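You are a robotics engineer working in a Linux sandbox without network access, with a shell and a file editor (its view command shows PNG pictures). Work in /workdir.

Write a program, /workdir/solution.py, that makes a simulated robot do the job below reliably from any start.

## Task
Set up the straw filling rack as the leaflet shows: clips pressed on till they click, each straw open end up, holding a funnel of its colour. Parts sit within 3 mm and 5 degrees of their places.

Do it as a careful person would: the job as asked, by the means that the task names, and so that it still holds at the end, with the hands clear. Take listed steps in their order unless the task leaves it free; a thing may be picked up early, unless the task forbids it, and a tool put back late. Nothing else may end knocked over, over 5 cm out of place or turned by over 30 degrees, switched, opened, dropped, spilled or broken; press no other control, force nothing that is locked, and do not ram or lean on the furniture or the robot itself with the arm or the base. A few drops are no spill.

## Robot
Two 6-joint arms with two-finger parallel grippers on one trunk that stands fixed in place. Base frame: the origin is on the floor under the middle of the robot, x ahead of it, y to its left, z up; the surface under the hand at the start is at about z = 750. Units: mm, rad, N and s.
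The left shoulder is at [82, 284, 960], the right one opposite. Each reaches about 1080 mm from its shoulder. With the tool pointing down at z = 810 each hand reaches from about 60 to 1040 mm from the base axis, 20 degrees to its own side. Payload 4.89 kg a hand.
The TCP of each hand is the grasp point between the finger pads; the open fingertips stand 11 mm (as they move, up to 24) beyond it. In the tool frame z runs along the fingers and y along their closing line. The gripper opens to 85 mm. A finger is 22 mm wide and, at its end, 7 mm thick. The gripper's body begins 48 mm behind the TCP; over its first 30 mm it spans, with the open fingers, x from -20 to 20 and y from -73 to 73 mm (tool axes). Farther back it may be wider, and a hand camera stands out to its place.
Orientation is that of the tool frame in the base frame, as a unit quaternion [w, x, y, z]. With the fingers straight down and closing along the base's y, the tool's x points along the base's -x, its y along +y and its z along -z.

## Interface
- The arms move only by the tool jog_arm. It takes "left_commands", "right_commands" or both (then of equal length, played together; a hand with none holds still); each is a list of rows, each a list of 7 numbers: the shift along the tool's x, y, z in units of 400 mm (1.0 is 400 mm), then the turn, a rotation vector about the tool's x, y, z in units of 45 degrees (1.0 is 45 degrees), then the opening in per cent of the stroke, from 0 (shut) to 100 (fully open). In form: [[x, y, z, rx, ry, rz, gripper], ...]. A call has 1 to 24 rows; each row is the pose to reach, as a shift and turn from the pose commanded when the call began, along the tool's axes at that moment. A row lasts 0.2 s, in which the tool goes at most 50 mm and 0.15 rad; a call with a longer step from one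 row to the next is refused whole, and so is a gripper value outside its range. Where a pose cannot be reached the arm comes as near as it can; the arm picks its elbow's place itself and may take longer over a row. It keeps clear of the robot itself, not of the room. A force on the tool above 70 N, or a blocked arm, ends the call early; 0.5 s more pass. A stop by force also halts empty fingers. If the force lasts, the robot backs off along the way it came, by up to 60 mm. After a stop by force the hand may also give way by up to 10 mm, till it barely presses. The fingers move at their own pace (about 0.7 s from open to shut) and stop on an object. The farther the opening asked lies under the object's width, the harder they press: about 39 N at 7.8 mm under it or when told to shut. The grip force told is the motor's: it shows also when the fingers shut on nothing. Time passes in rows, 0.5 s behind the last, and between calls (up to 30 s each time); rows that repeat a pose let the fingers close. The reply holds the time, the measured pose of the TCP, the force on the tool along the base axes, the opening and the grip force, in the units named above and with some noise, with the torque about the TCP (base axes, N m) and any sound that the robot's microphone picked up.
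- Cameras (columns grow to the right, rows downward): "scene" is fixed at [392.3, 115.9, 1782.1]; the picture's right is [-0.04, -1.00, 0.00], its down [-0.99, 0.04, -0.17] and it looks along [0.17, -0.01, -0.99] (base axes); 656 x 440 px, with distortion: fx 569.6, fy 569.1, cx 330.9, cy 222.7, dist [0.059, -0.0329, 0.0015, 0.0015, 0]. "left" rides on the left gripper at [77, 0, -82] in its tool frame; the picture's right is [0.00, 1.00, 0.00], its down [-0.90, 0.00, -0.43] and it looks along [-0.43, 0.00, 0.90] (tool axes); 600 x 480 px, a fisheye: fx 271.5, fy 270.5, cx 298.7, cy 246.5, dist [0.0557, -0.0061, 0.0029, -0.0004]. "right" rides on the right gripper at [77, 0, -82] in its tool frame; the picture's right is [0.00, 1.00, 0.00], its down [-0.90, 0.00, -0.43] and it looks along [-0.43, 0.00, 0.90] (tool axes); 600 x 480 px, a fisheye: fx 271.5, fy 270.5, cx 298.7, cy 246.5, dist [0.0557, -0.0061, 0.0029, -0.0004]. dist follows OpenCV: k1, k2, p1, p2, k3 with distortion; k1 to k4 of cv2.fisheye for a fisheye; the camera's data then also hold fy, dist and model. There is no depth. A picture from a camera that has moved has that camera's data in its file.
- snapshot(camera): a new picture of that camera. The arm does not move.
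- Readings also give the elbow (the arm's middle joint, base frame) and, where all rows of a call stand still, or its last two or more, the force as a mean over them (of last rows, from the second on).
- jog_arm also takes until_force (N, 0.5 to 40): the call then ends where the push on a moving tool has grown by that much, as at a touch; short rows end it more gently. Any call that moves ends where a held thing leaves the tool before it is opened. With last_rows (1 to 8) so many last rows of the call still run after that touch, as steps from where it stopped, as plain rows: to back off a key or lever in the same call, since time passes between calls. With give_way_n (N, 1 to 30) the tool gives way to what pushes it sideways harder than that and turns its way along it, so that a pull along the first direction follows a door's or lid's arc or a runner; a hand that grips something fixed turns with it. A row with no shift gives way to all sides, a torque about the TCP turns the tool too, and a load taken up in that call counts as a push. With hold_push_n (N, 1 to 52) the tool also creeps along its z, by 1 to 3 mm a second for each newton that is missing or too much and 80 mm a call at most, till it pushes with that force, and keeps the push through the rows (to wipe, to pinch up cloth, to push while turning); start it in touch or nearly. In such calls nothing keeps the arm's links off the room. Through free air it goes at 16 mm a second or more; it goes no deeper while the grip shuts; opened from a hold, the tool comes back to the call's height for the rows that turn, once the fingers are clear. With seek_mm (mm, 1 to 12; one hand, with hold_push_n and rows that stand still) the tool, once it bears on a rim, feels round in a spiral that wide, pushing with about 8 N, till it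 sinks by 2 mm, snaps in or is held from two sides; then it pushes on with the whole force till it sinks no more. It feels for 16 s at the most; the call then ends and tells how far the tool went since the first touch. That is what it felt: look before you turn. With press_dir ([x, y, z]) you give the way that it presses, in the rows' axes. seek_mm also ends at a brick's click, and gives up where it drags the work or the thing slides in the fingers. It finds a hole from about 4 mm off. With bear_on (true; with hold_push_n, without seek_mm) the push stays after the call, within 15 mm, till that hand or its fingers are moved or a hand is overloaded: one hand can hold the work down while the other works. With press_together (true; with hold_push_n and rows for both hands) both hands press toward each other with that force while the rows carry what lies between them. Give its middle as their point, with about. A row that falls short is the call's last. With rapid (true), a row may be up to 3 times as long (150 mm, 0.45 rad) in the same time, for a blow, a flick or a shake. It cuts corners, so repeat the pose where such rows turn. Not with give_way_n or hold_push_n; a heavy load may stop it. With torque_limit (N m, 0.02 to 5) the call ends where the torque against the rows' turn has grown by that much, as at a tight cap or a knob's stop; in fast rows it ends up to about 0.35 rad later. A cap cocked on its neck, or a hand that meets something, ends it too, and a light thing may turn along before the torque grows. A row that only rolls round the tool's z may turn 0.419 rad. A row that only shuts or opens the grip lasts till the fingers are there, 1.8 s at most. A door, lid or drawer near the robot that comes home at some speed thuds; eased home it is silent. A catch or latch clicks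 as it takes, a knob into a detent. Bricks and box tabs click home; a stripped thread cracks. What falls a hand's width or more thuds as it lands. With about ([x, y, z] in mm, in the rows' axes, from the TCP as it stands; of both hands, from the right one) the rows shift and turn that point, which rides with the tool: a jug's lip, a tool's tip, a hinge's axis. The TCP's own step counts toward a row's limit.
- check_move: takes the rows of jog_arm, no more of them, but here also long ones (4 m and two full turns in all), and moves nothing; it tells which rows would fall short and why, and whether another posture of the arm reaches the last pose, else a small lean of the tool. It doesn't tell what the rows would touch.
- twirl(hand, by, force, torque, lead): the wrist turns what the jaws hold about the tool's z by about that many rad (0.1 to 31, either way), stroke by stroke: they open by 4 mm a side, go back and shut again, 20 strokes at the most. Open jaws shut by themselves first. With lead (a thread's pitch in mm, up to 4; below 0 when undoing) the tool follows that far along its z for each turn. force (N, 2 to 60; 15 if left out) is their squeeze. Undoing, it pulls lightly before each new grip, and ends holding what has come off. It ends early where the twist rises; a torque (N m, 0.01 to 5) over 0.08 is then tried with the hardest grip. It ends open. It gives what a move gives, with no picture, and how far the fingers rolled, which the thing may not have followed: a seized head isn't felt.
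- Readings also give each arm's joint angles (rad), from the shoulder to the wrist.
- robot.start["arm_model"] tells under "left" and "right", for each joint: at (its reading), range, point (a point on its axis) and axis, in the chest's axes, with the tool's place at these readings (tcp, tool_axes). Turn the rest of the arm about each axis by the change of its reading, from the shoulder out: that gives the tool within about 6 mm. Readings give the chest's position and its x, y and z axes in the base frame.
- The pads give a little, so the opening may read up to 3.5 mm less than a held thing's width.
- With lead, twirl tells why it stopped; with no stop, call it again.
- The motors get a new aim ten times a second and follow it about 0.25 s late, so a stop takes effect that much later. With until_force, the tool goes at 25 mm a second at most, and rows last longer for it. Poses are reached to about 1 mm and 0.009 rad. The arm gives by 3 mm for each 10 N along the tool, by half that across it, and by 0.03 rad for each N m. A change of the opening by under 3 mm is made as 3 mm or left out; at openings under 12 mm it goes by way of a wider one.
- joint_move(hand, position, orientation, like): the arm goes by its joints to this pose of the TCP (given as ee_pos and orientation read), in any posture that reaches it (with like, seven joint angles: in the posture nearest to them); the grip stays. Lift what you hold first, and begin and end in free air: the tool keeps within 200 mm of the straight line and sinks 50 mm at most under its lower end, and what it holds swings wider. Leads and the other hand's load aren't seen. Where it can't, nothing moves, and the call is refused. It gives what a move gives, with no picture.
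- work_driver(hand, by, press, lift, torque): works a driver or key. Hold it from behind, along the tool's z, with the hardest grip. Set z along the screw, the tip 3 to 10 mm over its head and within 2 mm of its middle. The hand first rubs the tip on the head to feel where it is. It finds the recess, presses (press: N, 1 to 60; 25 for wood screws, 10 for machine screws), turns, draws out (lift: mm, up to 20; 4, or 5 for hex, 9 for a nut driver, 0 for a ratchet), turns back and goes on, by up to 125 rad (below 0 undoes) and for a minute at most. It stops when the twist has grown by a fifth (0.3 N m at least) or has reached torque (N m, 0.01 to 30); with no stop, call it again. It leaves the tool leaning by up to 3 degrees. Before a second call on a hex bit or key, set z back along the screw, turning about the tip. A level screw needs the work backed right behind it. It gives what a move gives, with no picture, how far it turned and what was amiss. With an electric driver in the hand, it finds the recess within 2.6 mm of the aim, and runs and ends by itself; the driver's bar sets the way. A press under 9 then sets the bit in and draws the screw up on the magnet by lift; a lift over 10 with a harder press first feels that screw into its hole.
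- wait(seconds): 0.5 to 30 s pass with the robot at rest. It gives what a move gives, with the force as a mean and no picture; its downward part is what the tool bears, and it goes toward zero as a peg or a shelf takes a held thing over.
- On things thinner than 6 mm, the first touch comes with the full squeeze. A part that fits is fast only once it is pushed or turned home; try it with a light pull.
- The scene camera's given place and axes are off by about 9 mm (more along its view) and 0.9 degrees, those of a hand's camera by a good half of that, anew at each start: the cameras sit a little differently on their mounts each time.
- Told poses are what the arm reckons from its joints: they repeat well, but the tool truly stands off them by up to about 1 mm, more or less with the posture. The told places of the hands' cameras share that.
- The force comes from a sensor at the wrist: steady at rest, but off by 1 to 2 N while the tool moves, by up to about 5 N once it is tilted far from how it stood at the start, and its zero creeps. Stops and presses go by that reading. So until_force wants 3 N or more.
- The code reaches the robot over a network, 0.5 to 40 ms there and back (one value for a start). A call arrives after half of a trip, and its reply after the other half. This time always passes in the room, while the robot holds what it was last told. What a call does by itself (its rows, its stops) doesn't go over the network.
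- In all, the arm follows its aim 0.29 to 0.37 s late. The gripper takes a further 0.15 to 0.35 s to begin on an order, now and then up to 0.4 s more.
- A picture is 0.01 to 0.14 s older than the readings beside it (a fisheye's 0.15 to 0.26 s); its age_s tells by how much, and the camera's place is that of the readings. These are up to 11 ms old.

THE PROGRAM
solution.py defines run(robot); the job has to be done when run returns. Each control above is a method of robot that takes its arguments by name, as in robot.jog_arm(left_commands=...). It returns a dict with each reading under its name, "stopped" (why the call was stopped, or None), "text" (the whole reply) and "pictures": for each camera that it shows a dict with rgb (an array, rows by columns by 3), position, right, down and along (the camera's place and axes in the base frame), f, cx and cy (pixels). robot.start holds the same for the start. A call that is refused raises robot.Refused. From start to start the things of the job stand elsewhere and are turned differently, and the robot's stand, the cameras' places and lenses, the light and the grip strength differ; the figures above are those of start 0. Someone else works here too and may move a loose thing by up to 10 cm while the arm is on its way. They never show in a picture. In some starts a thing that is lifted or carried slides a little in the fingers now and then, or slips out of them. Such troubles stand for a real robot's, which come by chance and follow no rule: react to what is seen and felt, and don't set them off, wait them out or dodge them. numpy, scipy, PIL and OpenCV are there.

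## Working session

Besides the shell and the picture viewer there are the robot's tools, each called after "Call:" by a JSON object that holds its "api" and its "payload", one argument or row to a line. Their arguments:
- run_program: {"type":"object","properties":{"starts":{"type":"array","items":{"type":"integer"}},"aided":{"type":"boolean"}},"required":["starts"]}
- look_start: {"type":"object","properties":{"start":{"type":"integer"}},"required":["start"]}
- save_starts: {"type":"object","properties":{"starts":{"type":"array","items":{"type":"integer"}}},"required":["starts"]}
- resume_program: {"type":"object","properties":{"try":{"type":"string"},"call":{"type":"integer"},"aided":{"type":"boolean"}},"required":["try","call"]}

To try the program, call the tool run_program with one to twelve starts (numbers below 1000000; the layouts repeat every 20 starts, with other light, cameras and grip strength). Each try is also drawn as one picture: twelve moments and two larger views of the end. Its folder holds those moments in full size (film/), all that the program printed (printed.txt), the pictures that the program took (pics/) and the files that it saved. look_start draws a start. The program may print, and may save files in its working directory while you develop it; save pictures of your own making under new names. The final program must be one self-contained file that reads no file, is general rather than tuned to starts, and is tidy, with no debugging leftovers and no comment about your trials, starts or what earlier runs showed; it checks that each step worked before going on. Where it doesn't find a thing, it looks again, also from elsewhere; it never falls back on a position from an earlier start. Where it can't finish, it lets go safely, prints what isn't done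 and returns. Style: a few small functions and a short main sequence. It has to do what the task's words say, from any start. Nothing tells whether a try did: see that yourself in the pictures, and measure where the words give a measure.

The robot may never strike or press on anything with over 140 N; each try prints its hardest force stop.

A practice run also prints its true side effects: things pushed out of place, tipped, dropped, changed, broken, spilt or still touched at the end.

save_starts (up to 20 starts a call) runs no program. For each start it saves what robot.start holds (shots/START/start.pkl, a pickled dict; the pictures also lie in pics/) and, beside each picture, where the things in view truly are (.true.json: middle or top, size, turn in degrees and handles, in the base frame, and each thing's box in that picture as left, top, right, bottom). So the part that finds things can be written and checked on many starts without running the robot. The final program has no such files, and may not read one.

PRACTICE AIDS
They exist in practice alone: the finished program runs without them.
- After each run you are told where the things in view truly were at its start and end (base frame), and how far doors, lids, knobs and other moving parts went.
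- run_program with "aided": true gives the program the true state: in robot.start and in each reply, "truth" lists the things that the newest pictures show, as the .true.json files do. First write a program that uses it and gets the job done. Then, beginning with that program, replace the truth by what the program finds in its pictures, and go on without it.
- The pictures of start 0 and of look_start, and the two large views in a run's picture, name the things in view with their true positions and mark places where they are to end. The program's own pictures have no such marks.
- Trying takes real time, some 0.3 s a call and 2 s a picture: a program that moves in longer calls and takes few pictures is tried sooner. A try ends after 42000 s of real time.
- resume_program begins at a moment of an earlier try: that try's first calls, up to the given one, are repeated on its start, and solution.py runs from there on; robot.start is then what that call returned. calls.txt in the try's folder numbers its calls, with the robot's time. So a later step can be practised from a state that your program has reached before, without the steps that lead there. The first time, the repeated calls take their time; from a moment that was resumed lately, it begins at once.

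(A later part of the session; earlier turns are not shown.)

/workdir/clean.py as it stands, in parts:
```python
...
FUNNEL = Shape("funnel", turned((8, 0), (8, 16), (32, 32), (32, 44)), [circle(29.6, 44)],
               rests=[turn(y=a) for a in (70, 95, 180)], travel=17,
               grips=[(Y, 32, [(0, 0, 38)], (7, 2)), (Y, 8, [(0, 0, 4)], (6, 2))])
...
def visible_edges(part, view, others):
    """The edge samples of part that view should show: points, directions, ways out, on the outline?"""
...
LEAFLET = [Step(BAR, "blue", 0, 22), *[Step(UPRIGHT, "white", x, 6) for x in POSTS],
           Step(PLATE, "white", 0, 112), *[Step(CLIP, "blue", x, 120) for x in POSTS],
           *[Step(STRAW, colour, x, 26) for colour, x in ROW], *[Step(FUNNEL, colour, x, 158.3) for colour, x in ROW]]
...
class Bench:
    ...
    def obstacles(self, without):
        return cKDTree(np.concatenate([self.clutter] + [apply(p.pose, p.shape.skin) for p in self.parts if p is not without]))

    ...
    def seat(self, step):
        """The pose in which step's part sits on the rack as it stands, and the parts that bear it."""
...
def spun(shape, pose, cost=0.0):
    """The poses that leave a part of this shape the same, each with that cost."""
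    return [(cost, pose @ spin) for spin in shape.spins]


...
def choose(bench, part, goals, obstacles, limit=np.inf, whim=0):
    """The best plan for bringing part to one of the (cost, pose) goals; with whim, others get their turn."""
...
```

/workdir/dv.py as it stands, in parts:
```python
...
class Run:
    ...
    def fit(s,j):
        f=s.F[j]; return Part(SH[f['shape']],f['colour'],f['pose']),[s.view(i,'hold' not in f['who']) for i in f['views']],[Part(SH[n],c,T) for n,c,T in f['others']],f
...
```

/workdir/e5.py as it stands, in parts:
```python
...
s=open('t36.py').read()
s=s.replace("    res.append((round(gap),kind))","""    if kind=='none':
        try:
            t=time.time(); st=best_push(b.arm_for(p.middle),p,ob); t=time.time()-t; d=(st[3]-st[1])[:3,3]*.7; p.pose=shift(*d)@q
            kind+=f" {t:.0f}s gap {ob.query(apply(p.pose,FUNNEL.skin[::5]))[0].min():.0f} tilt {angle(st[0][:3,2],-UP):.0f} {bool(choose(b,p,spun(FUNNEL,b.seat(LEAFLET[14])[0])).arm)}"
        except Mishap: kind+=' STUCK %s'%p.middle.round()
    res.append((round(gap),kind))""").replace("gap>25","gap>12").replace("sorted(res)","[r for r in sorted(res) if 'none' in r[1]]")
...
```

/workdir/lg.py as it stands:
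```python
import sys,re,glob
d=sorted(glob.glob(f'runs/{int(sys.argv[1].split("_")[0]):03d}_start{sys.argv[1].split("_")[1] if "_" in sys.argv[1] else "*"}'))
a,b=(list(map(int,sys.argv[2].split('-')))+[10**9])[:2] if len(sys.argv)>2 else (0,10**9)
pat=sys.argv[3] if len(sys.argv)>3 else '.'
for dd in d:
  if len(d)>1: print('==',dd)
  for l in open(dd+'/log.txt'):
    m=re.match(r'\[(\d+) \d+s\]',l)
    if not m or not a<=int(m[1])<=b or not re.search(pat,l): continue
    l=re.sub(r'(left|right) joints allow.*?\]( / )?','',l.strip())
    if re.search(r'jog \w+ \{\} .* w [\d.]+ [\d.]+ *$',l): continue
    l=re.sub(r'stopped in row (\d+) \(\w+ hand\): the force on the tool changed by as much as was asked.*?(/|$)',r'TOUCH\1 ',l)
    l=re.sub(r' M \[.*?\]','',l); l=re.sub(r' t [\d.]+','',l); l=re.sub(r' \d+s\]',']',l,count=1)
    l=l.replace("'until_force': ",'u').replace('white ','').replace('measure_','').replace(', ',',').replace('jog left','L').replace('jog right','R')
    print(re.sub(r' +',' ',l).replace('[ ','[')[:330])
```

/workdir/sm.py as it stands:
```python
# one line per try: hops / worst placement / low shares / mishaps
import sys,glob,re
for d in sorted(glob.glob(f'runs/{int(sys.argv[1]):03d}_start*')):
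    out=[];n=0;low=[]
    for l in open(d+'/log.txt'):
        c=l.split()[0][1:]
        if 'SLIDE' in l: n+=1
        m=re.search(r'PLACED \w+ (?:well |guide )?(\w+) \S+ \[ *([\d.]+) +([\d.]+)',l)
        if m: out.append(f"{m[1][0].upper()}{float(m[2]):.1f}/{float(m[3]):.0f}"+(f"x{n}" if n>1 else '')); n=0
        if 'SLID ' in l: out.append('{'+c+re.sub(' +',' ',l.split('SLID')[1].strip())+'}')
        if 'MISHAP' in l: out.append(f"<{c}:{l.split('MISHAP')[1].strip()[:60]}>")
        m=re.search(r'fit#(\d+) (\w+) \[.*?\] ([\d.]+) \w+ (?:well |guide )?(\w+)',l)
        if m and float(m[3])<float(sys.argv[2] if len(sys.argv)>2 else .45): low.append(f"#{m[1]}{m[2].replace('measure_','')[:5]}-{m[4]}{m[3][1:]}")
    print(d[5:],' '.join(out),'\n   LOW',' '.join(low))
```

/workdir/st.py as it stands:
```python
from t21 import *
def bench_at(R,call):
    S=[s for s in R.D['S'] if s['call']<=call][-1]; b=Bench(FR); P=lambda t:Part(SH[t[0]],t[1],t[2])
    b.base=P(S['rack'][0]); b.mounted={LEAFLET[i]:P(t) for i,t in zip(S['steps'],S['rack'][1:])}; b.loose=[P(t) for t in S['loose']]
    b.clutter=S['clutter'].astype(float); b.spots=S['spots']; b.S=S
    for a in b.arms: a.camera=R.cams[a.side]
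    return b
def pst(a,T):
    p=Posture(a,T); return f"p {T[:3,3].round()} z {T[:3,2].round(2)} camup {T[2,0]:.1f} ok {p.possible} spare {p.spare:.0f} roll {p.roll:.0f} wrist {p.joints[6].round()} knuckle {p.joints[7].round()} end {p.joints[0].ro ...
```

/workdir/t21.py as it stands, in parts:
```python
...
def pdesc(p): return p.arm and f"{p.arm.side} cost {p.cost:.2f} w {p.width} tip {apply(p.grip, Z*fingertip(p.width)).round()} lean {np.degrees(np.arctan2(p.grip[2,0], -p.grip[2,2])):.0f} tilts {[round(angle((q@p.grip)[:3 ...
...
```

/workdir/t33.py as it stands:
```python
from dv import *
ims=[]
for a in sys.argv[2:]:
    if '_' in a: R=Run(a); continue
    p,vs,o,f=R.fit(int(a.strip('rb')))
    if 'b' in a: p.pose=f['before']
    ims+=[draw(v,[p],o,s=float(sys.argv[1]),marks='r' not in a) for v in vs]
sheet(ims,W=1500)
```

View /workdir/v/a.png

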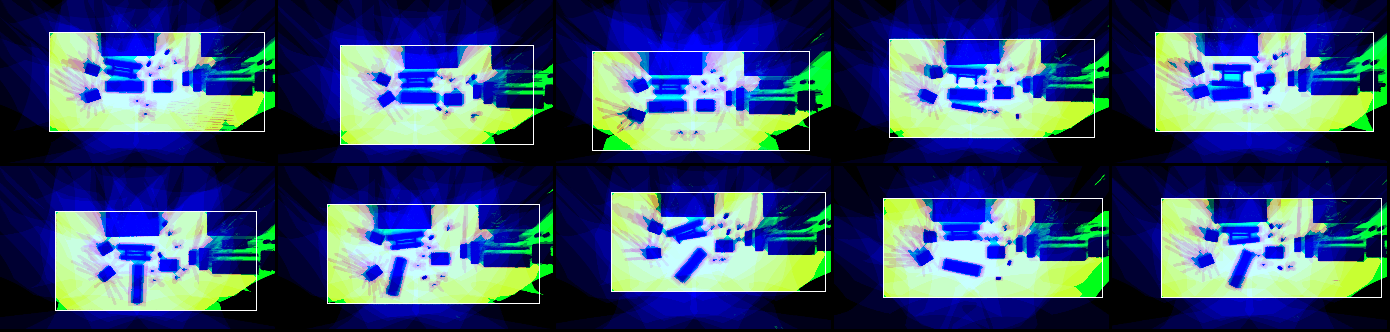

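```bash
cd /workdir && cat > t42.py <<'E'
from st import *
for n,call,P,wall,sh,col,x in (('22_33',1006,(707.4,415.4,858.8),700,FUNNEL,'yellow',19),):
    R=Run(n); b=bench_at(R,call); step=[s for s in LEAFLET if s.shape is sh and s.x==x][0]
    part=[p for p in b.loose if p.shape is sh and p.colour==col][0]
    p=choose(b,part,spun(sh,b.seat(step)[0]),b.obstacles(part)); print(pdesc(p))
    T=p.start@p.grip; print(pst(p.arm,T)); T[:3,3]=P; print(pst(p.arm,T))
E
python3 t42.py; python3 lg.py 22_46 1340-1500 | cut -c1-230 | head -90
```

```text
left cost 2.21 w 32 tip [ 3.  0. 32.] lean -24 tilts [44, 24] goal tilt 0
p [683. 421. 780.] z [-0.01 -0.7  -0.72] camup 0.7 ok True spare 263 roll -54 wrist [686. 589. 953.] knuckle [605. 548. 995.] end [544. 667. 995.]
p [707. 415. 859.] z [-0.01 -0.7  -0.72] camup 0.7 ok True spare 231 roll -55 wrist [ 710.  584. 1033.] knuckle [ 628.  544. 1072.] end [ 569.  665. 1072.]
[1344] fit#213 track_base [471,467,474,466,478,473,470] 0.96 base [573.32 61.43 759.34] yaw -23.95 tilt 0.00 d [-0.06 0.21 -0.84 -0. 0. -0.04]
[1344] STOCK blue clip [663.14 189.28 758.34] yaw -102.08 tilt 2.93 0.88
[1344] STOCK red straw [660.17 348.84 836.91] yaw -82.42 tilt 0.21 0.95
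[1344] STOCK red straw [604.58 370.41 836.89] yaw 114.99 tilt 0.31 0.86
[1344] STOCK yellow straw [633.9 295.38 836.94] yaw -157.70 tilt 0.27 0.86
[1344] STOCK yellow straw [645.92 386.23 836.71] yaw -179.72 tilt 0.07 0.84
[1344] STOCK green straw [675.04 311.8 836.8 ] yaw -56.76 tilt 0.03 0.9
[1344] STOCK green straw [618.94 332.74 837.06] yaw 128.42 tilt 0.50 0.97
[1344] STOCK red funnel [833.38 -160.52 771.14] yaw 85.73 tilt 0.45 0.93
[1344] STOCK red funnel [608.73 -114.47 771.14] yaw 91.32 tilt 0.21 0.9
[1344] STOCK yellow funnel [593.4 -315.72 769.79] yaw -139.33 tilt 2.00 0.73
[1344] STOCK yellow funnel [679.82 -79.25 770.38] yaw 176.79 tilt 0.36 0.73
[1344] STOCK green funnel [801.93 -260.6 771.02] yaw 94.94 tilt 0.58 0.94
[1344] STOCK green funnel [901.08 -238.29 770.99] yaw 108.04 tilt 0.93 0.92
[1348] fit#214 track_base [480,481] 0.97 base [573.14 61.19 759.73] yaw -23.92 tilt 0.00 d [-0.18 -0.24 0.39 0. 0. 0.03]
[1348] fit#215 mounted [480,481] 0.88 upright [693.75 8.05 817.44] yaw -24.29 tilt 0.14 d [-0. 0.1 -0.01 0.29 -0.01 0.12]
[1348] fit#216 mounted [480,481] 0.00 blue clip [693.74 8.12 877.53] yaw -23.92 tilt 0.00 d [0. -0. 0. 0. 0. -0.]
[1348] PLACED blue clip 132.0 [0.44 0. ] [-0.24 0.37 0. ]
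[1356] fit#217 inspect [482,483,484,485] 0.83 blue clip [662.8 188.9 758.53] yaw -102.03 tilt 0.01 d [-0.34 -0.38 0.19 -2.93 -0.29 0.02]
[1356] MARK blue clip tilt 0 0.17
[1356] MARK blue clip tilt 90 0.15
[1356] MARK blue clip tilt 90 -0.04
[1356] MARK blue clip tilt 180 0.0
[1356] fit#218 inspect [482,483,484,485] 0.83 blue clip [662.8 188.89 758.53] yaw -102.03 tilt 0.01 d [-0. -0. 0. 0. 0. -0.]
[1360] fit#219 track_base [486,487] 0.98 base [573.14 61.33 759.94] yaw -23.93 tilt 0.00 d [-0.01 0.13 0.21 0. 0. -0.02]
[1360] fit#220 mounted [486,487] 0.84 upright [693.65 8.06 817.79] yaw -24.09 tilt 0.17 d [-0.07 -0.09 0.14 -0.3 -0.03 0.21]
[1360] PLAN right blue clip [662.8 188.89 758.53] yaw -102.03 tilt 0.01 cost 3.75 w 18.4 tip [0. 0. 4.] lean 0 tilts [0,0]
[1364] fit#221 pick [488,489] 0.71 blue clip [663.05 189.21 758.36] yaw 78.01 tilt 0.00 d [0.25 0.31 -0.17 0.01 0. 0.04]
[1367] fit#222 pick [488,489,490] 0.78 blue clip [663. 189.19 758.23] yaw 78.01 tilt 0.00 d [-0.05 -0.01 -0.13 -0. 0. -0. ]
[1367] fit#223 pick [490] 0.92 blue clip [662.96 189.17 758.23] yaw 78.01 tilt 0.00 d [-0.04 -0.02 -0. -0. 0. 0. ]
[1369] R {u4.0} [663.2,189.8,778.1] F [-0.7,0.3,0.6] w 30.4 0.1
[1372] fit#224 hold_93 [491] 0.78 blue clip [662.9 190. 798.73] yaw 77.90 tilt 0.23 d [0.11 0.39 -0.1 -0.01 -0.05 0.04]
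[1374] fit#225 hold_100 [492] 0.77 blue clip [693.89 8.05 924.65] yaw 155.89 tilt 0.11 d [0.07 0.17 -0.02 -0.01 0.02 0.03]
[1380] R {u4.0} [693.6,8.2,910.2] F [-1.3,0.2,1.1] w 17.9 27.6 TOUCH7 
[1380] SLIDE left 12.61
[1382] fit#226 hold_100 [493] 0.83 blue clip [693.37 7.99 897.35] yaw 156.03 tilt 0.16 d [0.16 0.31 0.09 -0.01 0.03 0.04]
[1387] R {u4.0} [694.5,9.5,910.3] F [-1.6,0.1,1.3] w 17.9 27.8 TOUCH8 
[1387] SLIDE left 12.61
[1389] fit#227 hold_100 [494] 0.96 blue clip [693.79 9.47 897.27] yaw 156.37 tilt 0.11 d [0.27 0.41 0.16 -0.02 0.03 0.06]
[1395] R {u4.0} [694.5,7.0,910.2] F [-1.3,0.1,0.8] w 17.6 27.5 TOUCH8 
[1395] SLIDE left 12.43
[1397] fit#228 hold_100 [495] 0.83 blue clip [693.29 7.36 897.88] yaw 155.71 tilt 0.12 d [0.29 0.41 0.15 -0.02 0.02 0.05]
[1403] R {u4.0} [693.4,8.4,910.0] F [-1.4,-0.6,1.3] w 17.6 27.4 TOUCH8 
[1403] SLIDE left 12.24
[1405] fit#229 hold_100 [496] 0.95 blue clip [692.62 8.36 898.15] yaw 155.97 tilt 0.32 d [0.19 0.28 0.08 -0.01 0.03 0.04]
[1410] R {u4.0} [695.0,8.3,910.3] F [-1.2,0.3,0.9] w 17.6 27.0 TOUCH7 
[1410] SLIDE left 12.61
[1412] fit#230 hold_100 [497] 0.91 blue clip [694.5 8.11 897.26] yaw 155.69 tilt 0.33 d [0.29 0.5 0.17 -0.02 0.04 0.07]
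[1415] R {u4.0} [695.3,10.3,910.2] F [-1.1,-0.1,1.1] w 17.6 27.4 TOUCH8 
[1415] SLIDE left 12.42
[1417] fit#231 hold_100 [498] 0.87 blue clip [694.56 10.24 897.67] yaw 155.85 tilt 0.30 d [0.18 0.51 0.06 -0.02 0.05 0.07]
[1421] R {u4.0} [693.6,6.4,910.2] F [-1.3,0.0,0.7] w 17.6 27.1 TOUCH8 
[1421] SLIDE left 12.53
[1423] fit#232 hold_100 [499] 0.82 blue clip [692.5 6.99 897.42] yaw 156.14 tilt 0.05 d [0.11 0.24 0.01 -0.01 0.03 0.03]
[1429] R {u4.0} [693.0,9.5,910.3] F [-1.4,0.0,1.4] w 17.9 27.3 TOUCH8 
[1429] SLIDE left 12.68
[1431] fit#233 hold_100 [500] 0.91 blue clip [691.44 9.94 897.26] yaw 155.95 tilt 0.08 d [0.2 0.51 0.07 -0.02 0.05 0.07]
[1435] R {u4.0} [695.4,6.9,910.2] F [-2.0,-0.3,1.0] w 17.9 27.1 TOUCH8 
[1435] SLIDE left 12.51
[1437] fit#234 hold_100 [501] 0.96 blue clip [694.77 6.71 897.26] yaw 156.02 tilt 0.08 d [0.18 0.38 0.07 -0.02 0.05 0.05]
[1446] R {u4.0} [695.8,9.4,910.2] F [-1.0,0.0,1.6] w 17.9 27.2 TOUCH7 
[1446] SLIDE left 12.52
[1448] fit#235 hold_100 [502] 0.86 blue clip [695.51 9.28 897.29] yaw 156.03 tilt 0.05 d [0.16 0.32 0.05 -0.02 0.03 0.04]
[1453] R {u4.0} [692.2,7.1,910.4] F [-1.4,0.0,1.3] w 17.9 27.4 TOUCH8 
[1453] SLIDE left 12.75
[1455] fit#236 hold_100 [503] 0.96 blue clip [691.69 7.09 897.47] yaw 156.02 tilt 0.19 d [0.15 0.4 0.06 -0.02 0.05 0.05]
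[1458] R {u4.0} [695.5,11.3,910.3] F [-1.3,0.0,1.2] w 17.9 27.4 TOUCH8 
[1458] SLIDE left 12.62
[1460] fit#237 hold_100 [504] 0.78 blue clip [695.05 11.27 897.34] yaw 155.70 tilt 0.42 d [0.05 0.45 -0. -0.02 0.03 0.06]
[1463] R {u4.0} [692.7,5.4,910.2] F [-1.3,-0.6,1.2] w 17.9 26.7 TOUCH7 
[1463] SLIDE left 12.59
[1465] fit#238 hold_93 [505] 0.83 blue clip [692.09 5.48 897.84] yaw 156.03 tilt 0.50 d [0.1 0.31 -0.01 -0.02 0.04 0.04]
[1469] R {u4.0} [696.0,12.2,910.2] F [-1.2,-0.5,1.1] w 17.9 27.5 TOUCH8 
[1469] SLIDE left 12.6
[1471] fit#239 hold_93 [506] 0.83 blue clip [694.86 12.64 897.37] yaw 156.12 tilt 0.17 d [0.22 0.4 0.16 -0.02 0.04 0.05]
[1474] R {u4.0} [692.0,4.3,910.4] F [-1.5,-0.3,1.2] w 17.9 26.8 TOUCH8 
[1474] SLIDE left 12.63
[1476] fit#240 hold_87 [507] 0.78 blue clip [691.77 4.44 897.64] yaw 155.96 tilt 0.08 d [-0.08 0.39 -0.11 -0.02 0.05 0.05]
[1479] R {u4.0} [694.4,8.3,910.4] F [-0.8,-0.4,0.8] w 17.9 27.2 TOUCH8 
[1479] SLIDE left 12.9
[1481] fit#241 hold_100 [508] 0.96 blue clip [693.73 8.33 897.41] yaw 155.96 tilt 0.29 d [0.21 0.41 0.13 -0.02 0.05 0.06]
[1485] R {u4.0} [694.2,9.6,910.3] F [-1.0,0.3,1.2] w 17.9 27.4 TOUCH8 
[1485] SLIDE left 12.56
[1487] fit#242 hold_100 [509] 0.83 blue clip [693.42 9.29 897.74] yaw 155.86 tilt 0.18 d [0.15 0.38 0.1 -0.02 0.05 0.05]
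[1493] R {u4.0} [694.4,7.0,910.2] F [-1.2,0.9,0.7] w 17.9 26.8 TOUCH8 
[1493] SLIDE left 12.49
[1494] MISHAP the blue clip does not go into its place
[1496] R {u4.0} [679.5,179.2,789.5] F [-1.2,0.0,0.4] w 17.9 26.7
[1497] R {u4.0} [679.8,179.3,778.2] F [-1.0,0.2,1.1] w 17.9 26.9 TOUCH13 
```

```bash
cd /workdir && grep -h -B1 -A3 "MARK blue clip tilt" runs/022_start*/log.txt | grep -E "MARK blue clip|inspect" | awk '/inspect/{if(s)print h,s; s=""; h=$1" "$3" "$9} /MARK/{s=s" "$7":"$8} END{print h,s}'; python3 t33.py 4 22_46 217r 22_29 200r
```

```text
[423 fit#71 0.69  0:0.17 90:-0.1 90:0.15 180:-0.0
[488 fit#83 0.74  0:0.17 90:0.15 90:0.01 180:-0.02
[554 fit#94 0.78  0:0.17 90:0.15 90:0.04 180:-0.02
[624 fit#109 0.71  0:0.17 90:-0.33 90:-0.1 180:1.32
[682 fit#118 0.73  0:0.17 90:-0.39 90:-0.05 180:1.34
[737 fit#127 0.72  0:0.17 90:-0.28 90:-0.1 180:1.29
[794 fit#136 0.69  0:0.17 90:-0.55 90:-0.05 180:1.31
[851 fit#145 0.67  0:0.17 90:-0.28 90:-0.02 180:1.26
[907 fit#154 0.73  0:0.17 90:-0.55 90:0.07 180:1.33
[965 fit#163 0.68  0:0.17 90:-0.33 90:0.03 180:1.26
[1024 fit#172 0.70  0:0.17 90:-0.1 90:-0.13 180:1.31
[1079 fit#181 0.73  0:0.17 90:-0.27 90:-0.02 180:1.24
[1135 fit#190 0.76  0:0.17 90:-0.63 90:0.01 180:1.3
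[1199 fit#200 0.60  0:0.17 90:0.32 90:0.08 180:0.02
[345 fit#59 0.73  0:0.17 90:0.04 90:0.04 180:-0.02
[397 fit#71 0.77  0:0.17 90:0.15 90:-0.01 180:-0.01
[465 fit#83 0.79  0:0.17 90:0.03 90:-0.0 180:1.12
[533 fit#93 0.78  90:0.17 90:0.13 90:0.71 90:0.09
[338 fit#56 0.76  0:0.17 90:-0.01 90:-0.05 180:-0.01
[402 fit#70 0.82  0:0.17 90:0.15 90:-0.02 180:-0.01
[528 fit#83 0.66  0:0.17 90:0.01 90:-0.03 180:-0.02
[592 fit#95 0.71  0:0.17 90:-0.07 90:-0.0 180:1.1
[660 fit#105 0.77  0:0.17 90:-0.01 90:-0.06 180:1.04
[724 fit#115 0.78  0:0.17 90:0.02 90:-0.06 180:1.05
[787 fit#125 0.77  0:0.17 90:-0.06 90:0.15 180:1.1
[854 fit#135 0.71  0:0.17 90:0.0 90:0.15 180:1.11
[918 fit#145 0.74  0:0.17 90:0.02 90:0.15 180:1.16
[984 fit#155 0.85  0:0.17 90:-0.03 90:-0.07 180:1.14
[1050 fit#165 0.72  0:0.17 90:0.15 90:-0.05 180:1.16
[1117 fit#175 0.76  0:0.17 90:-0.02 90:0.02 180:1.21
[1183 fit#185 0.66  0:0.17 90:0.0 90:0.03 180:-0.01
[1229 fit#197 0.76  0:0.17 90:0.03 90:0.15 180:1.07
[1295 fit#207 0.77  0:0.17 90:-0.04 90:0.15 180:1.07
[1356 fit#217 0.83  0:0.17 90:0.15 90:-0.04 180:0.0
[1547 fit#247 0.77  0:0.17 90:0.03 90:0.81 180:0.0
[1611 fit#257 0.83  0:0.17 90:-0.01 90:0.54 180:0.01
[1611 fit#258 0.77 
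```

View /workdir/v/a.png

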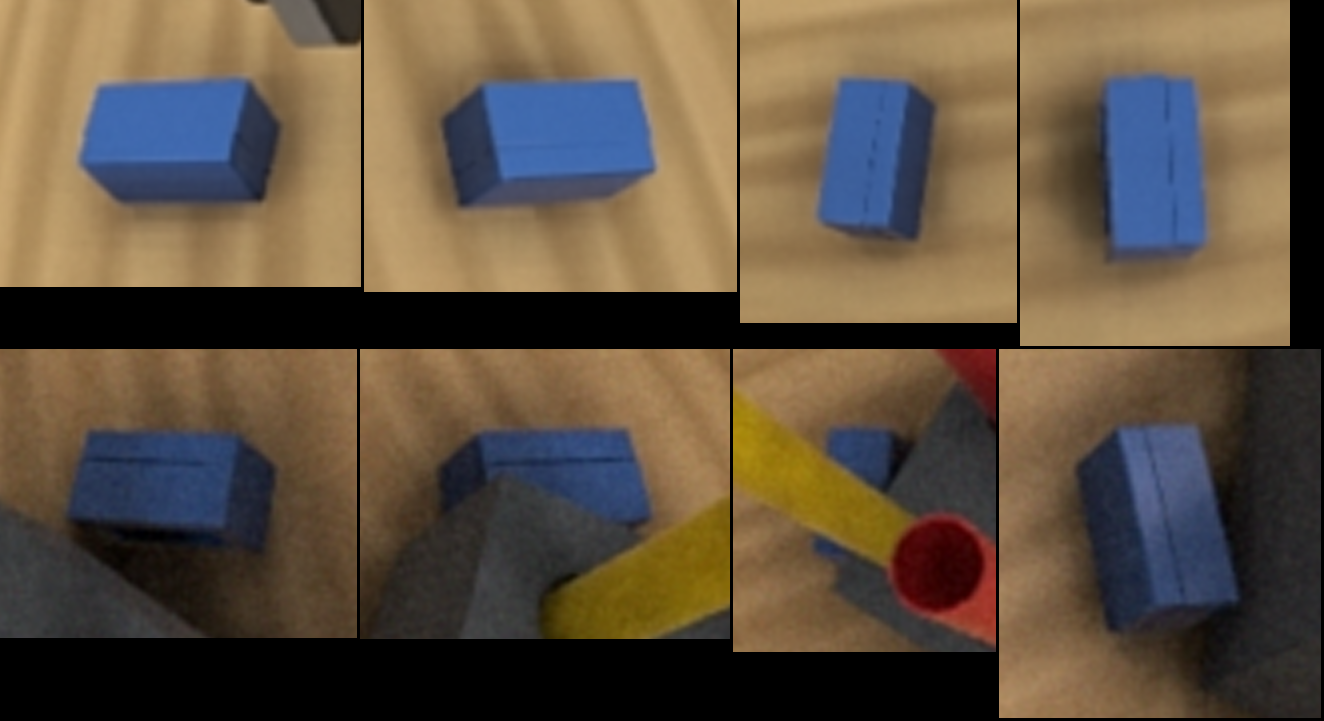

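```bash
cd /workdir && python3 lg.py 22_29 624-640 'pick|PLAN|MISH' | cut -c1-200; python3 lg.py 22_29 680-1200 'pick \[[0-9]*\]|PLAN|MISH' | cut -c1-160; python3 t33.py 3 22_29 114 115r
```

```text
[624] PLAN left blue clip [520.43 -135.26 759.24] yaw -154.72 tilt 178.98 cost 19.85 w 34.4 tip [2. 0. 7.] lean 144 tilts [35,54]
[630] fit#111 pick [219,220] 0.71 blue clip [520.72 -135.33 760.01] yaw 24.74 tilt 178.82 d [0.29 -0.06 0.77 -0.34 1.99 -0.54]
[633] fit#112 pick [219,220,221] 0.66 blue clip [520.74 -135.31 760.05] yaw 24.69 tilt 178.40 d [0.02 0.02 0.04 -0.06 0.44 -0.06]
[633] fit#113 pick [221] 0.00 blue clip [520.74 -135.31 760.05] yaw 24.69 tilt 178.40 d [0. 0. 0. 0. 0. -0.]
[633] MISHAP the blue clip has been moved
[682] PLAN left blue clip [520.4 -135.08 759.46] yaw -154.85 tilt 179.21 cost 19.83 w 34.4 tip [2. 0. 7.] lean 144 tilts [35,54]
[691] fit#122 pick [244] 0.00 blue clip [520.74 -135.4 759.7 ] yaw 25.97 tilt 179.61 d [0. 0. 0. -0. 0. 0.]
[691] MISHAP the blue clip has been moved
[737] PLAN left blue clip [520.47 -135.2 759.21] yaw -154.96 tilt 178.88 cost 20.89 w 34.4 tip [2. 0. 7.] lean 144 tilts [35,54]
[746] fit#131 pick [267] 0.00 blue clip [521.08 -135.28 760.04] yaw 24.76 tilt 178.31 d [0. 0. 0. 0. 0. -0.]
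[746] MISHAP the blue clip has been moved
[794] PLAN left blue clip [520.38 -134.96 759.43] yaw -155.01 tilt 178.34 cost 21.68 w 34.4 tip [2. 0. 7.] lean 144 tilts [34,54]
[803] fit#140 pick [290] 0.00 blue clip [520.69 -135.05 760.13] yaw 24.71 tilt 178.81 d [0. -0. 0. 0. 0. -0.]
[803] MISHAP the blue clip has been moved
[851] PLAN left blue clip [520.23 -135. 759.38] yaw -154.90 tilt 179.08 cost 20.60 w 34.4 tip [2. 0. 7.] lean 144 tilts [35,54]
[860] fit#149 pick [313] 0.00 blue clip [520.96 -135.26 760.06] yaw 25.01 tilt 178.12 d [0. 0. 0. -0. -0. 0.]
[860] MISHAP the blue clip has been moved
[907] PLAN left blue clip [520.36 -135.14 759.29] yaw -155.05 tilt 178.96 cost 20.30 w 34.4 tip [2. 0. 7.] lean 144 tilts [35,54]
[916] fit#158 pick [336] 0.00 blue clip [520.97 -135.37 760.06] yaw 24.51 tilt 178.76 d [0. 0. 0. -0. 0. 0.]
[916] MISHAP the blue clip has been moved
[965] PLAN left blue clip [520.28 -135.08 759.56] yaw -155.12 tilt 179.61 cost 26.57 w 34.4 tip [2. 0. 7.] lean 144 tilts [36,54]
[974] fit#167 pick [359] 0.00 blue clip [519.93 -135.69 759.15] yaw 24.31 tilt 178.17 d [0. 0. 0. 0. 0. 0.]
[974] MISHAP the blue clip has been moved
[1024] PLAN left blue clip [520.27 -134.91 759.53] yaw -154.65 tilt 179.48 cost 21.16 w 34.4 tip [2. 0. 7.] lean 144 tilts [36,54]
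[1033] fit#176 pick [382] 0.00 blue clip [520.6 -135.24 759.95] yaw 24.98 tilt 178.19 d [0. 0. 0. -0. 0. -0.]
[1033] MISHAP the blue clip has been moved
[1079] PLAN left blue clip [520.31 -134.99 759.28] yaw -154.93 tilt 179.02 cost 26.77 w 34.4 tip [2. 0. 7.] lean 144 tilts [35,54]
[1088] fit#185 pick [405] 0.00 blue clip [521.23 -135.32 760.18] yaw 24.54 tilt 179.25 d [-0. -0. -0. -0. 0. 0.]
[1088] MISHAP the blue clip has been moved
[1135] PLAN left blue clip [520.36 -135.04 759.38] yaw -154.97 tilt 178.90 cost 30.63 w 34.4 tip [1. 0. 14.] lean -168 tilts [11,11]
[1144] fit#194 pick [428] 0.83 blue clip [520.75 -134.86 759.87] yaw -154.82 tilt 177.56 d [0.04 0.01 -0. -0. 0. 0.02]
[1149] MISHAP the blue clip has to be laid down and gripped anew
[1150] MISHAP the blue clip slipped out of the fingers
```

View /workdir/v/a.png

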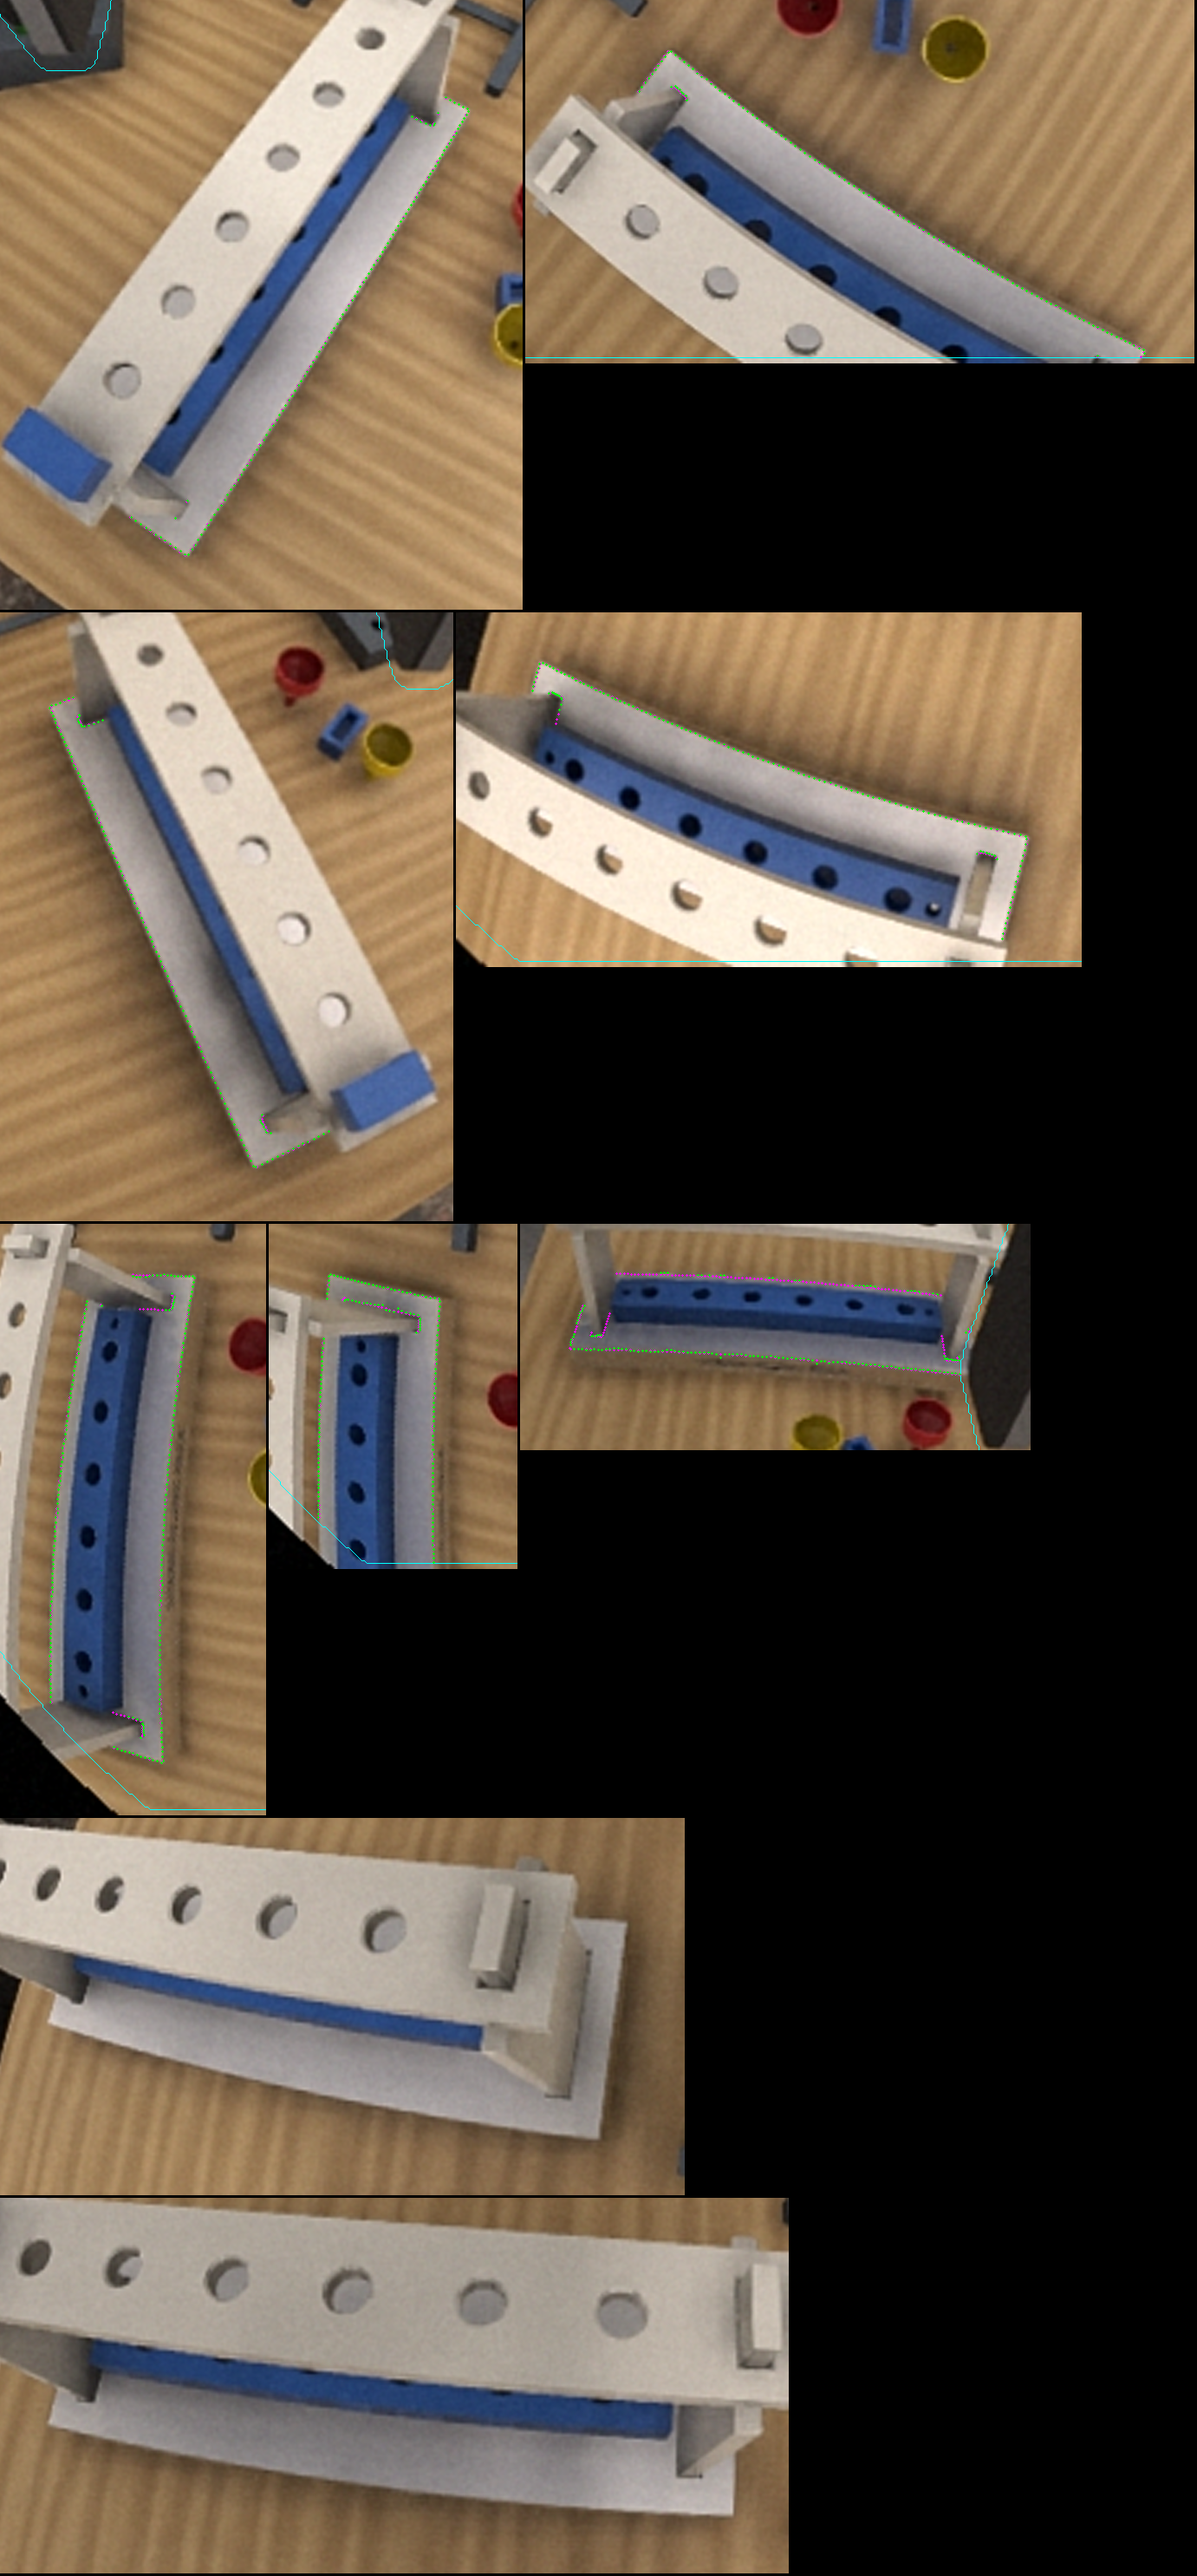

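```bash
cd /workdir && python3 - <<'E'
from dv import *
R=Run('22_29'); p,vs,o,f=R.fit(113); print(len(visible_edges(p,vs[0],o)[0]),len(visible_edges(p,vs[0],())[0]))
E
python3 lg.py 22_29 496-506 | cut -c1-250;  python3 lg.py 22_29 1655-1668 | cut -c1-250; python3 sm.py 22 0 | cut -c1-1500
```

```text
8 85
[498] fit#87 pick [180,181] 0.88 blue clip [931.32 -219.91 758.14] yaw -136.91 tilt 0.01 d [0.15 -0.03 -1.18 -0. -0.01 -0.69]
[501] fit#88 pick [180,181,182] 0.85 blue clip [931.33 -220.37 758.74] yaw -136.89 tilt 0.00 d [0.01 -0.47 0.6 0. -0. 0.02]
[501] fit#89 pick [182] 0.85 blue clip [931.3 -220.46 758.74] yaw -136.90 tilt 0.00 d [-0.03 -0.09 -0. 0. -0. -0. ]
[503] R {u4.0} [931.9,-219.9,789.6] F [-0.8,-0.5,-0.1] w 30.7 0.0 TOUCH10 
[503] MISHAP the fingers met something on the way to the blue clip
[1655] fit#326 track_base [597,598] 0.98 base [460.63 -4.83 760.79] yaw -2.47 tilt 0.00 d [-0.78 -0.51 -0.26 0. 0. -0.05]
[1655] fit#327 mounted [597,598] 0.93 green straw [556.39 -8.34 855.26] yaw -2.47 tilt 0.12 d [0.37 0.33 -0.95 -0.43 0.04 0. ]
[1655] PLAN right green funnel [570.59 -364.61 772.1 ] yaw -7.61 tilt 0.40 cost 0.20 w 32 tip [0. 0. 31.] lean 0 tilts [0,0]
[1656] R {} [540.1,-413.0,875.7] F [-0.2,1.2,-1.0] w 85.3 0.1 hardest press of base,trunk or arm so far: 39 N / stops so far: 2
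[1658] R {} [626.9,-345.9,874.6] F [0.0,-0.1,-1.0] w 85.3 0.2 hardest press of base,trunk or arm so far: 39 N / stops so far: 2
[1659] fit#328 pick [599,600] 0.95 green funnel [571.07 -364.08 771.32] yaw -52.61 tilt 0.01 d [0.49 0.54 -0.78 0.38 -0.12 0. ]
[1660] R {} [626.9,-345.9,874.6] F [-0.1,0.0,-1.0] w 44.5 0.1 hardest press of base,trunk or arm so far: 39 N / stops so far: 2
[1661] R {} [572.0,-363.6,848.7] F [-0.6,0.6,0.1] w 44.5 0.0 hardest press of base,trunk or arm so far: 39 N / stops so far: 2
[1662] fit#329 pick [599,600,601] 0.97 green funnel [571.12 -364.09 771.49] yaw -52.61 tilt 0.01 d [0.04 -0.01 0.17 -0.01 -0.01 0. ]
[1662] fit#330 pick [601] 0.99 green funnel [571.18 -364.15 771.49] yaw -52.61 tilt 0.01 d [0.07 -0.07 0. -0. -0. 0. ]
[1663] R {} [570.8,-363.8,832.4] F [0.2,0.1,-0.6] w 44.5 0.1 hardest press of base,trunk or arm so far: 39 N / stops so far: 2
[1664] R {u4.0} [571.1,-364.1,804.5] F [-0.1,0.7,-0.5] w 44.5 0.1 hardest press of base,trunk or arm so far: 39 N / stops so far: 2
[1665] R {} [571.1,-364.1,804.5] F [0.3,0.8,-0.5] w 29.1 0.0 hardest press of base,trunk or arm so far: 39 N / stops so far: 2
[1666] R {} [571.1,-364.1,804.5] F [0.0,0.7,-0.6] w 26.5 0.1 hardest press of base,trunk or arm so far: 39 N / stops so far: 2
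[1666] MISHAP the fingers missed the green funnel
[1667] R {} [571.3,-364.1,844.0] F [-0.3,0.4,-1.5] w 26.5 0.1 hardest press of base,trunk or arm so far: 39 N / stops so far: 2
[1668] R {} [360.7,-429.9,1160.2] F [-0.1,0.5,-1.1] w 26.5 0.1 hardest press of base,trunk or arm so far: 39 N / stops so far: 2
022_start29 <80:the blue well bar slipped out of the fingers> B0.0/0 B0.3/0 <198:the white upright slipped out of the fingers> U0.0/0 U0.5/0 U0.5/0 <319:the white guide plate slipped out of the fingers> P0.3/0 P0.8/0 <440:the blue clip slipped out of the fingers> C0.2/0 <503:the fingers met something on the way to the blue clip> C0.4/0 C0.9/0x4 <633:the blue clip has been moved> C0.4/0 <691:the blue clip has been moved> C0.2/0 <746:the blue clip has been moved> C0.6/0 <803:the blue clip has been moved> C0.3/0 <860:the blue clip has been moved> C0.9/0 <916:the blue clip has been moved> C0.2/0 <974:the blue clip has been moved> C0.2/0 <1033:the blue clip has been moved> C0.2/0 <1088:the blue clip has been moved> C0.6/0 <1149:the blue clip has to be laid down and gripped anew> <1150:the blue clip slipped out of the fingers> C0.2/0 <1204:the left arm was stopped on its way> <1204:GIVEUP> <1205:the left arm was stopped on its way> S0.6/0 S0.7/0 S0.8/0 S0.7/0 S0.6/0 S0.8/0 S0.7/0 F0.6/1 F1.4/0 <1514:the yellow funnel slipped out of the fingers> F0.6/1 F0.8/1 F1.1/1 <1607:the green funnel slipped out of the fingers> F1.2/0 F1.1/0 <1666:the fingers missed the green funnel> F1.2/0 F1.1/1 F0.9/0 F1.4/0 F0.5/1 F1.3/1 F1.8/1 F1.3/0 
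   LOW 
022_start33 <80:the blue well bar slipped out of the fingers> B0.0/0 B0.4/0 U0.6/0 <231:the white upright slipped out of the fingers> U0.0/0 U0.4/0 P0.2/0 C0.7/0 <416:the blue clip slipped out of the fingers> C0.2/0 <477:the blue clip has to be laid down and gripped anew> C0.5/0 C0.5/0x3 S0.6/0 S0.7/0 S0.7/0 S0.5/0 S0.4/0 S1.1/0 F0.5/1 F0.5/0 F0.9/1 <899:the yellow funnel slipped out of the fingers> F1.5/0 <954:the yellow funnel has to be laid down and gripped anew> F1.3/0 <1007:the left arm was stopped on its way> F1.6/0 <1053:the left arm was stopped on its way> F1.5/0 <1093:the left arm was stopped on its way> F1.8/0 <1138:the left arm was stopped on its way> F1.6/0 <1180:the left arm was stopped on its way> F1.7/0 F1.3/2 F0.7/1 F0.8/0 F0.6/0 F0.5/0 F0.7/1 F1.4/0 F1.2/1 F1.0/0 
   LOW 
022_start37 B0.4/0 U0.2/0 <148:the fingers cannot get at the white upright> U0.0/0 U0.3/0 <244:the white guide plate slipped out of the fingers> P0.2/0 P0.6/0 C0.8/0x3 C0.8/0 S0.4/0 S0.5/0 S0.4/0 S0.4/0 S0.8/0 S0.7/0 F1.1/1 F0.5/0 F1.1/1 <757:the yellow funnel slipped out of the fingers> F0.8/0 <813:the yellow funnel has to be laid down and gripped anew> F1.4/0 F1.8/2 F1.2/0 F0.6/1 F0.6/1 F0.5/1 F0.9/1 F1.6/1 F0.9/0 F0.7/1 
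   LOW 
022_start39 B0.2/0 <168:the white upright slipped out of the fingers> U0.0/0 U0.3/0 <241:the fingers cannot get at the white upright> U0.0/0 <277:the fingers cannot get at the white upright> U0.0/0 <312:the fingers cannot get at the white upright> U0.0/0 <351:the fingers cannot get at the white upright> U0.0/0 <388:the fingers cannot get at the white upright> U0.0/0 <424:the fingers cannot get at the white upright> U0.0/0 <462:the fingers cannot get at the white upright> U0.0/0 <495:the fingers cannot get at the white upright> U0.0/0 <531:the fingers cannot get at the white upright> U0.0/0 <571:the fingers cannot get at the white upright> U0.0/0 <607:the fingers cannot get at the white upright> U0.0/0 <644:the fingers cannot get at the white upright> <644:GIVEUP> 
   LOW 
022_start46 B0.3/0 <112:the white upright slipped out of the fingers> U0.0/0 U0.6/0 <199:the white upright has to be laid down and gripped anew> <200:the white upright slipped out of the fingers> U0.0/0 <253:the white upright has to be laid down and gripped anew> U0.0/0 <311:the white upright has to be laid down and gripped anew> U0.0/0 U0.3/0x2 <432:the white guide plate slipped out of the fingers> P0.2/0 P0.9/0 <545:the blue clip slipped out of the fingers> C0.3/0 <604:the blue clip has to be laid down and gripped anew> C0.3/0 <674:the blue clip has to be laid down and gripped anew> C0.3/0 <736:the blue clip has to be laid down and gripped anew> C0.3/0 <801:the blue clip has to be laid down and gripped anew> C0.3/0 <868:the blue clip has to be laid down and gripped anew> C0.4/0 <931:the blue clip has to be laid down and gripped anew> C0.2/0 <996:the blue clip has to be laid down and gripped anew> C0.1/0 <1065:the blue clip has to be laid down and gripped anew> C0.7/0 <1129:the blue clip has to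 be laid down and gripped anew> C0.3/0 C0.8/0 <1243:the blue clip has to be laid down and gripped anew> C0.4/0 <1309:the blue clip has to be laid down and gripped anew> <1310:the blue clip slipped out of the fingers> C0.4/0 <1494:the blue clip does not go into its place> C0.5/0x18 <1559:the blue clip has to be laid down and gripped anew> C0.6/0 C0.7/0 <1669:the red straw slipped out of the fingers> S0.3/0 S0.6/0 S0.7/0 S0.2/0 S0.6/0 S0.9/0 S1.2/0 F1.5/1 F1.0/0 F1.2/1 F0.9/1 F1.1/1 F0.9
   LOW 
```

```bash
cd /workdir && python3 lg.py 22_29 504-560 'STOCK blue' | cut -c1-150; python3 lg.py 22_29 1667-1720 'STOCK' | cut -c1-150; python3 lg.py 22_37 0-200 'STOCK white|PLAN|MISH' | cut -c1-170;  python3 lg.py 22_39 0-660 'STOCK white|PLAN' | cut -c1-170
```

```text
[540] STOCK blue clip [520.13 -135.19 759.19] yaw 25.09 tilt 1.03 0.78
[540] STOCK blue clip [931.65 -220.01 758.01] yaw -136.72 tilt 0.67 0.68
[1703] STOCK blue clip [563.21 301.31 759.63] yaw 63.84 tilt 0.77 0.57
[1703] STOCK green funnel [499.93 -321.37 761.59] yaw -112.29 tilt 69.67 0.93
[51] STOCK upright [889.83 271.94 819.53] yaw 71.09 tilt 0.13 0.86
[51] STOCK upright [925.9 -12.03 760.99] yaw -143.35 tilt 95.81 0.55
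[51] STOCK guide plate [891.74 67.38 767.35] yaw 109.56 tilt 0.32 1.0
[69] PLAN right blue well bar [830.09 13.81 772.5 ] yaw -80.45 tilt 0.01 cost 3.86 w 32 tip [-105. 0. 3.] lean 0 tilts [0,0]
[116] PLAN left upright [889.83 271.94 819.53] yaw 71.09 tilt 0.13 cost 3.74 w 60 tip [2. 0. 84.] lean -12 tilts [12,12]
[148] MISHAP the fingers cannot get at the upright
[183] STOCK upright [906. 319.32 820.16] yaw 71.04 tilt 0.43 0.88
[183] STOCK guide plate [891.24 67.5 767.87] yaw 109.58 tilt 0.35 1.0
[194] PLAN left upright [906. 319.32 820.16] yaw 71.04 tilt 0.43 cost 2.06 w 60 tip [0. 0. 84.] lean 0 tilts [0,0]
[102] STOCK upright [826.49 298.09 820.77] yaw -87.04 tilt 0.15 0.93
[102] STOCK upright [824.5 347.97 820.62] yaw 93.16 tilt 0.28 0.85
[102] STOCK guide plate [895.86 74.92 768.37] yaw 91.18 tilt 0.36 1.0
[121] PLAN right blue well bar [818.11 73.5 773.21] yaw 91.00 tilt 0.02 cost 4.27 w 32 tip [-105. 0. 3.] lean 0 tilts [0,0]
[154] PLAN left upright [826.49 298.09 820.77] yaw -87.04 tilt 0.15 cost 1.93 w 60 tip [0. 0. 84.] lean 0 tilts [0,0]
[205] STOCK upright [824.3 347.64 820.67] yaw 93.01 tilt 0.17 0.85
[205] STOCK upright [896.74 -10.81 768.9 ] yaw -179.02 tilt 90.18 0.47
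[205] STOCK guide plate [895.89 74.98 768.15] yaw -88.86 tilt 0.46 1.0
[215] PLAN left upright [824.3 347.64 820.67] yaw 93.01 tilt 0.17 cost 1.67 w 8 tip [0. 0. 96.] lean 0 tilts [0,0]
[273] STOCK upright [897.53 180.04 760.96] yaw -176.35 tilt 91.16 0.46
[273] STOCK guide plate [895.77 75.13 768.43] yaw 91.11 tilt 0.40 1.0
[308] STOCK upright [898.1 160.91 764.84] yaw 171.42 tilt 86.88 0.5
[308] STOCK guide plate [895.7 75.13 768.58] yaw 91.11 tilt 0.49 1.0
[347] STOCK upright [895.7 160.53 766.91] yaw 175.99 tilt 88.11 0.47
[347] STOCK guide plate [895.84 75.11 768.33] yaw -88.88 tilt 0.75 1.0
[384] STOCK upright [896.41 160.62 764.6 ] yaw 175.46 tilt 87.67 0.48
[384] STOCK guide plate [895.57 75.04 768.86] yaw 91.11 tilt 0.38 1.0
[420] STOCK upright [896.74 160.7 763.52] yaw 174.02 tilt 86.82 0.5
[420] STOCK guide plate [895.96 75.04 768.3 ] yaw -88.90 tilt 0.56 1.0
[458] STOCK upright [896.56 159.8 763.01] yaw 178.88 tilt 89.01 0.56
[458] STOCK guide plate [895.76 75.06 768.48] yaw 91.07 tilt 0.42 1.0
[491] STOCK upright [893.98 161.56 767.55] yaw 179.53 tilt 89.17 0.48
[491] STOCK guide plate [895.72 75.04 768.62] yaw -88.85 tilt 0.53 0.91
[527] STOCK upright [896.37 160.13 764.03] yaw 175.81 tilt 87.77 0.5
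[527] STOCK guide plate [895.81 75.1 768.36] yaw -88.88 tilt 0.51 1.0
[567] STOCK upright [896.94 160.41 764.9 ] yaw 172.10 tilt 86.56 0.45
[567] STOCK guide plate [895.95 75.09 768.38] yaw -88.88 tilt 0.64 1.0
[603] STOCK upright [897.11 160.1 761.16] yaw -179.78 tilt 90.43 0.49
[603] STOCK guide plate [895.8 75.14 768.29] yaw -88.93 tilt 0.45 1.0
[640] STOCK upright [895.13 160.14 766.09] yaw 177.45 tilt 88.43 0.48
[640] STOCK guide plate [895.74 74.96 768.68] yaw 91.09 tilt 0.50 1.0
```

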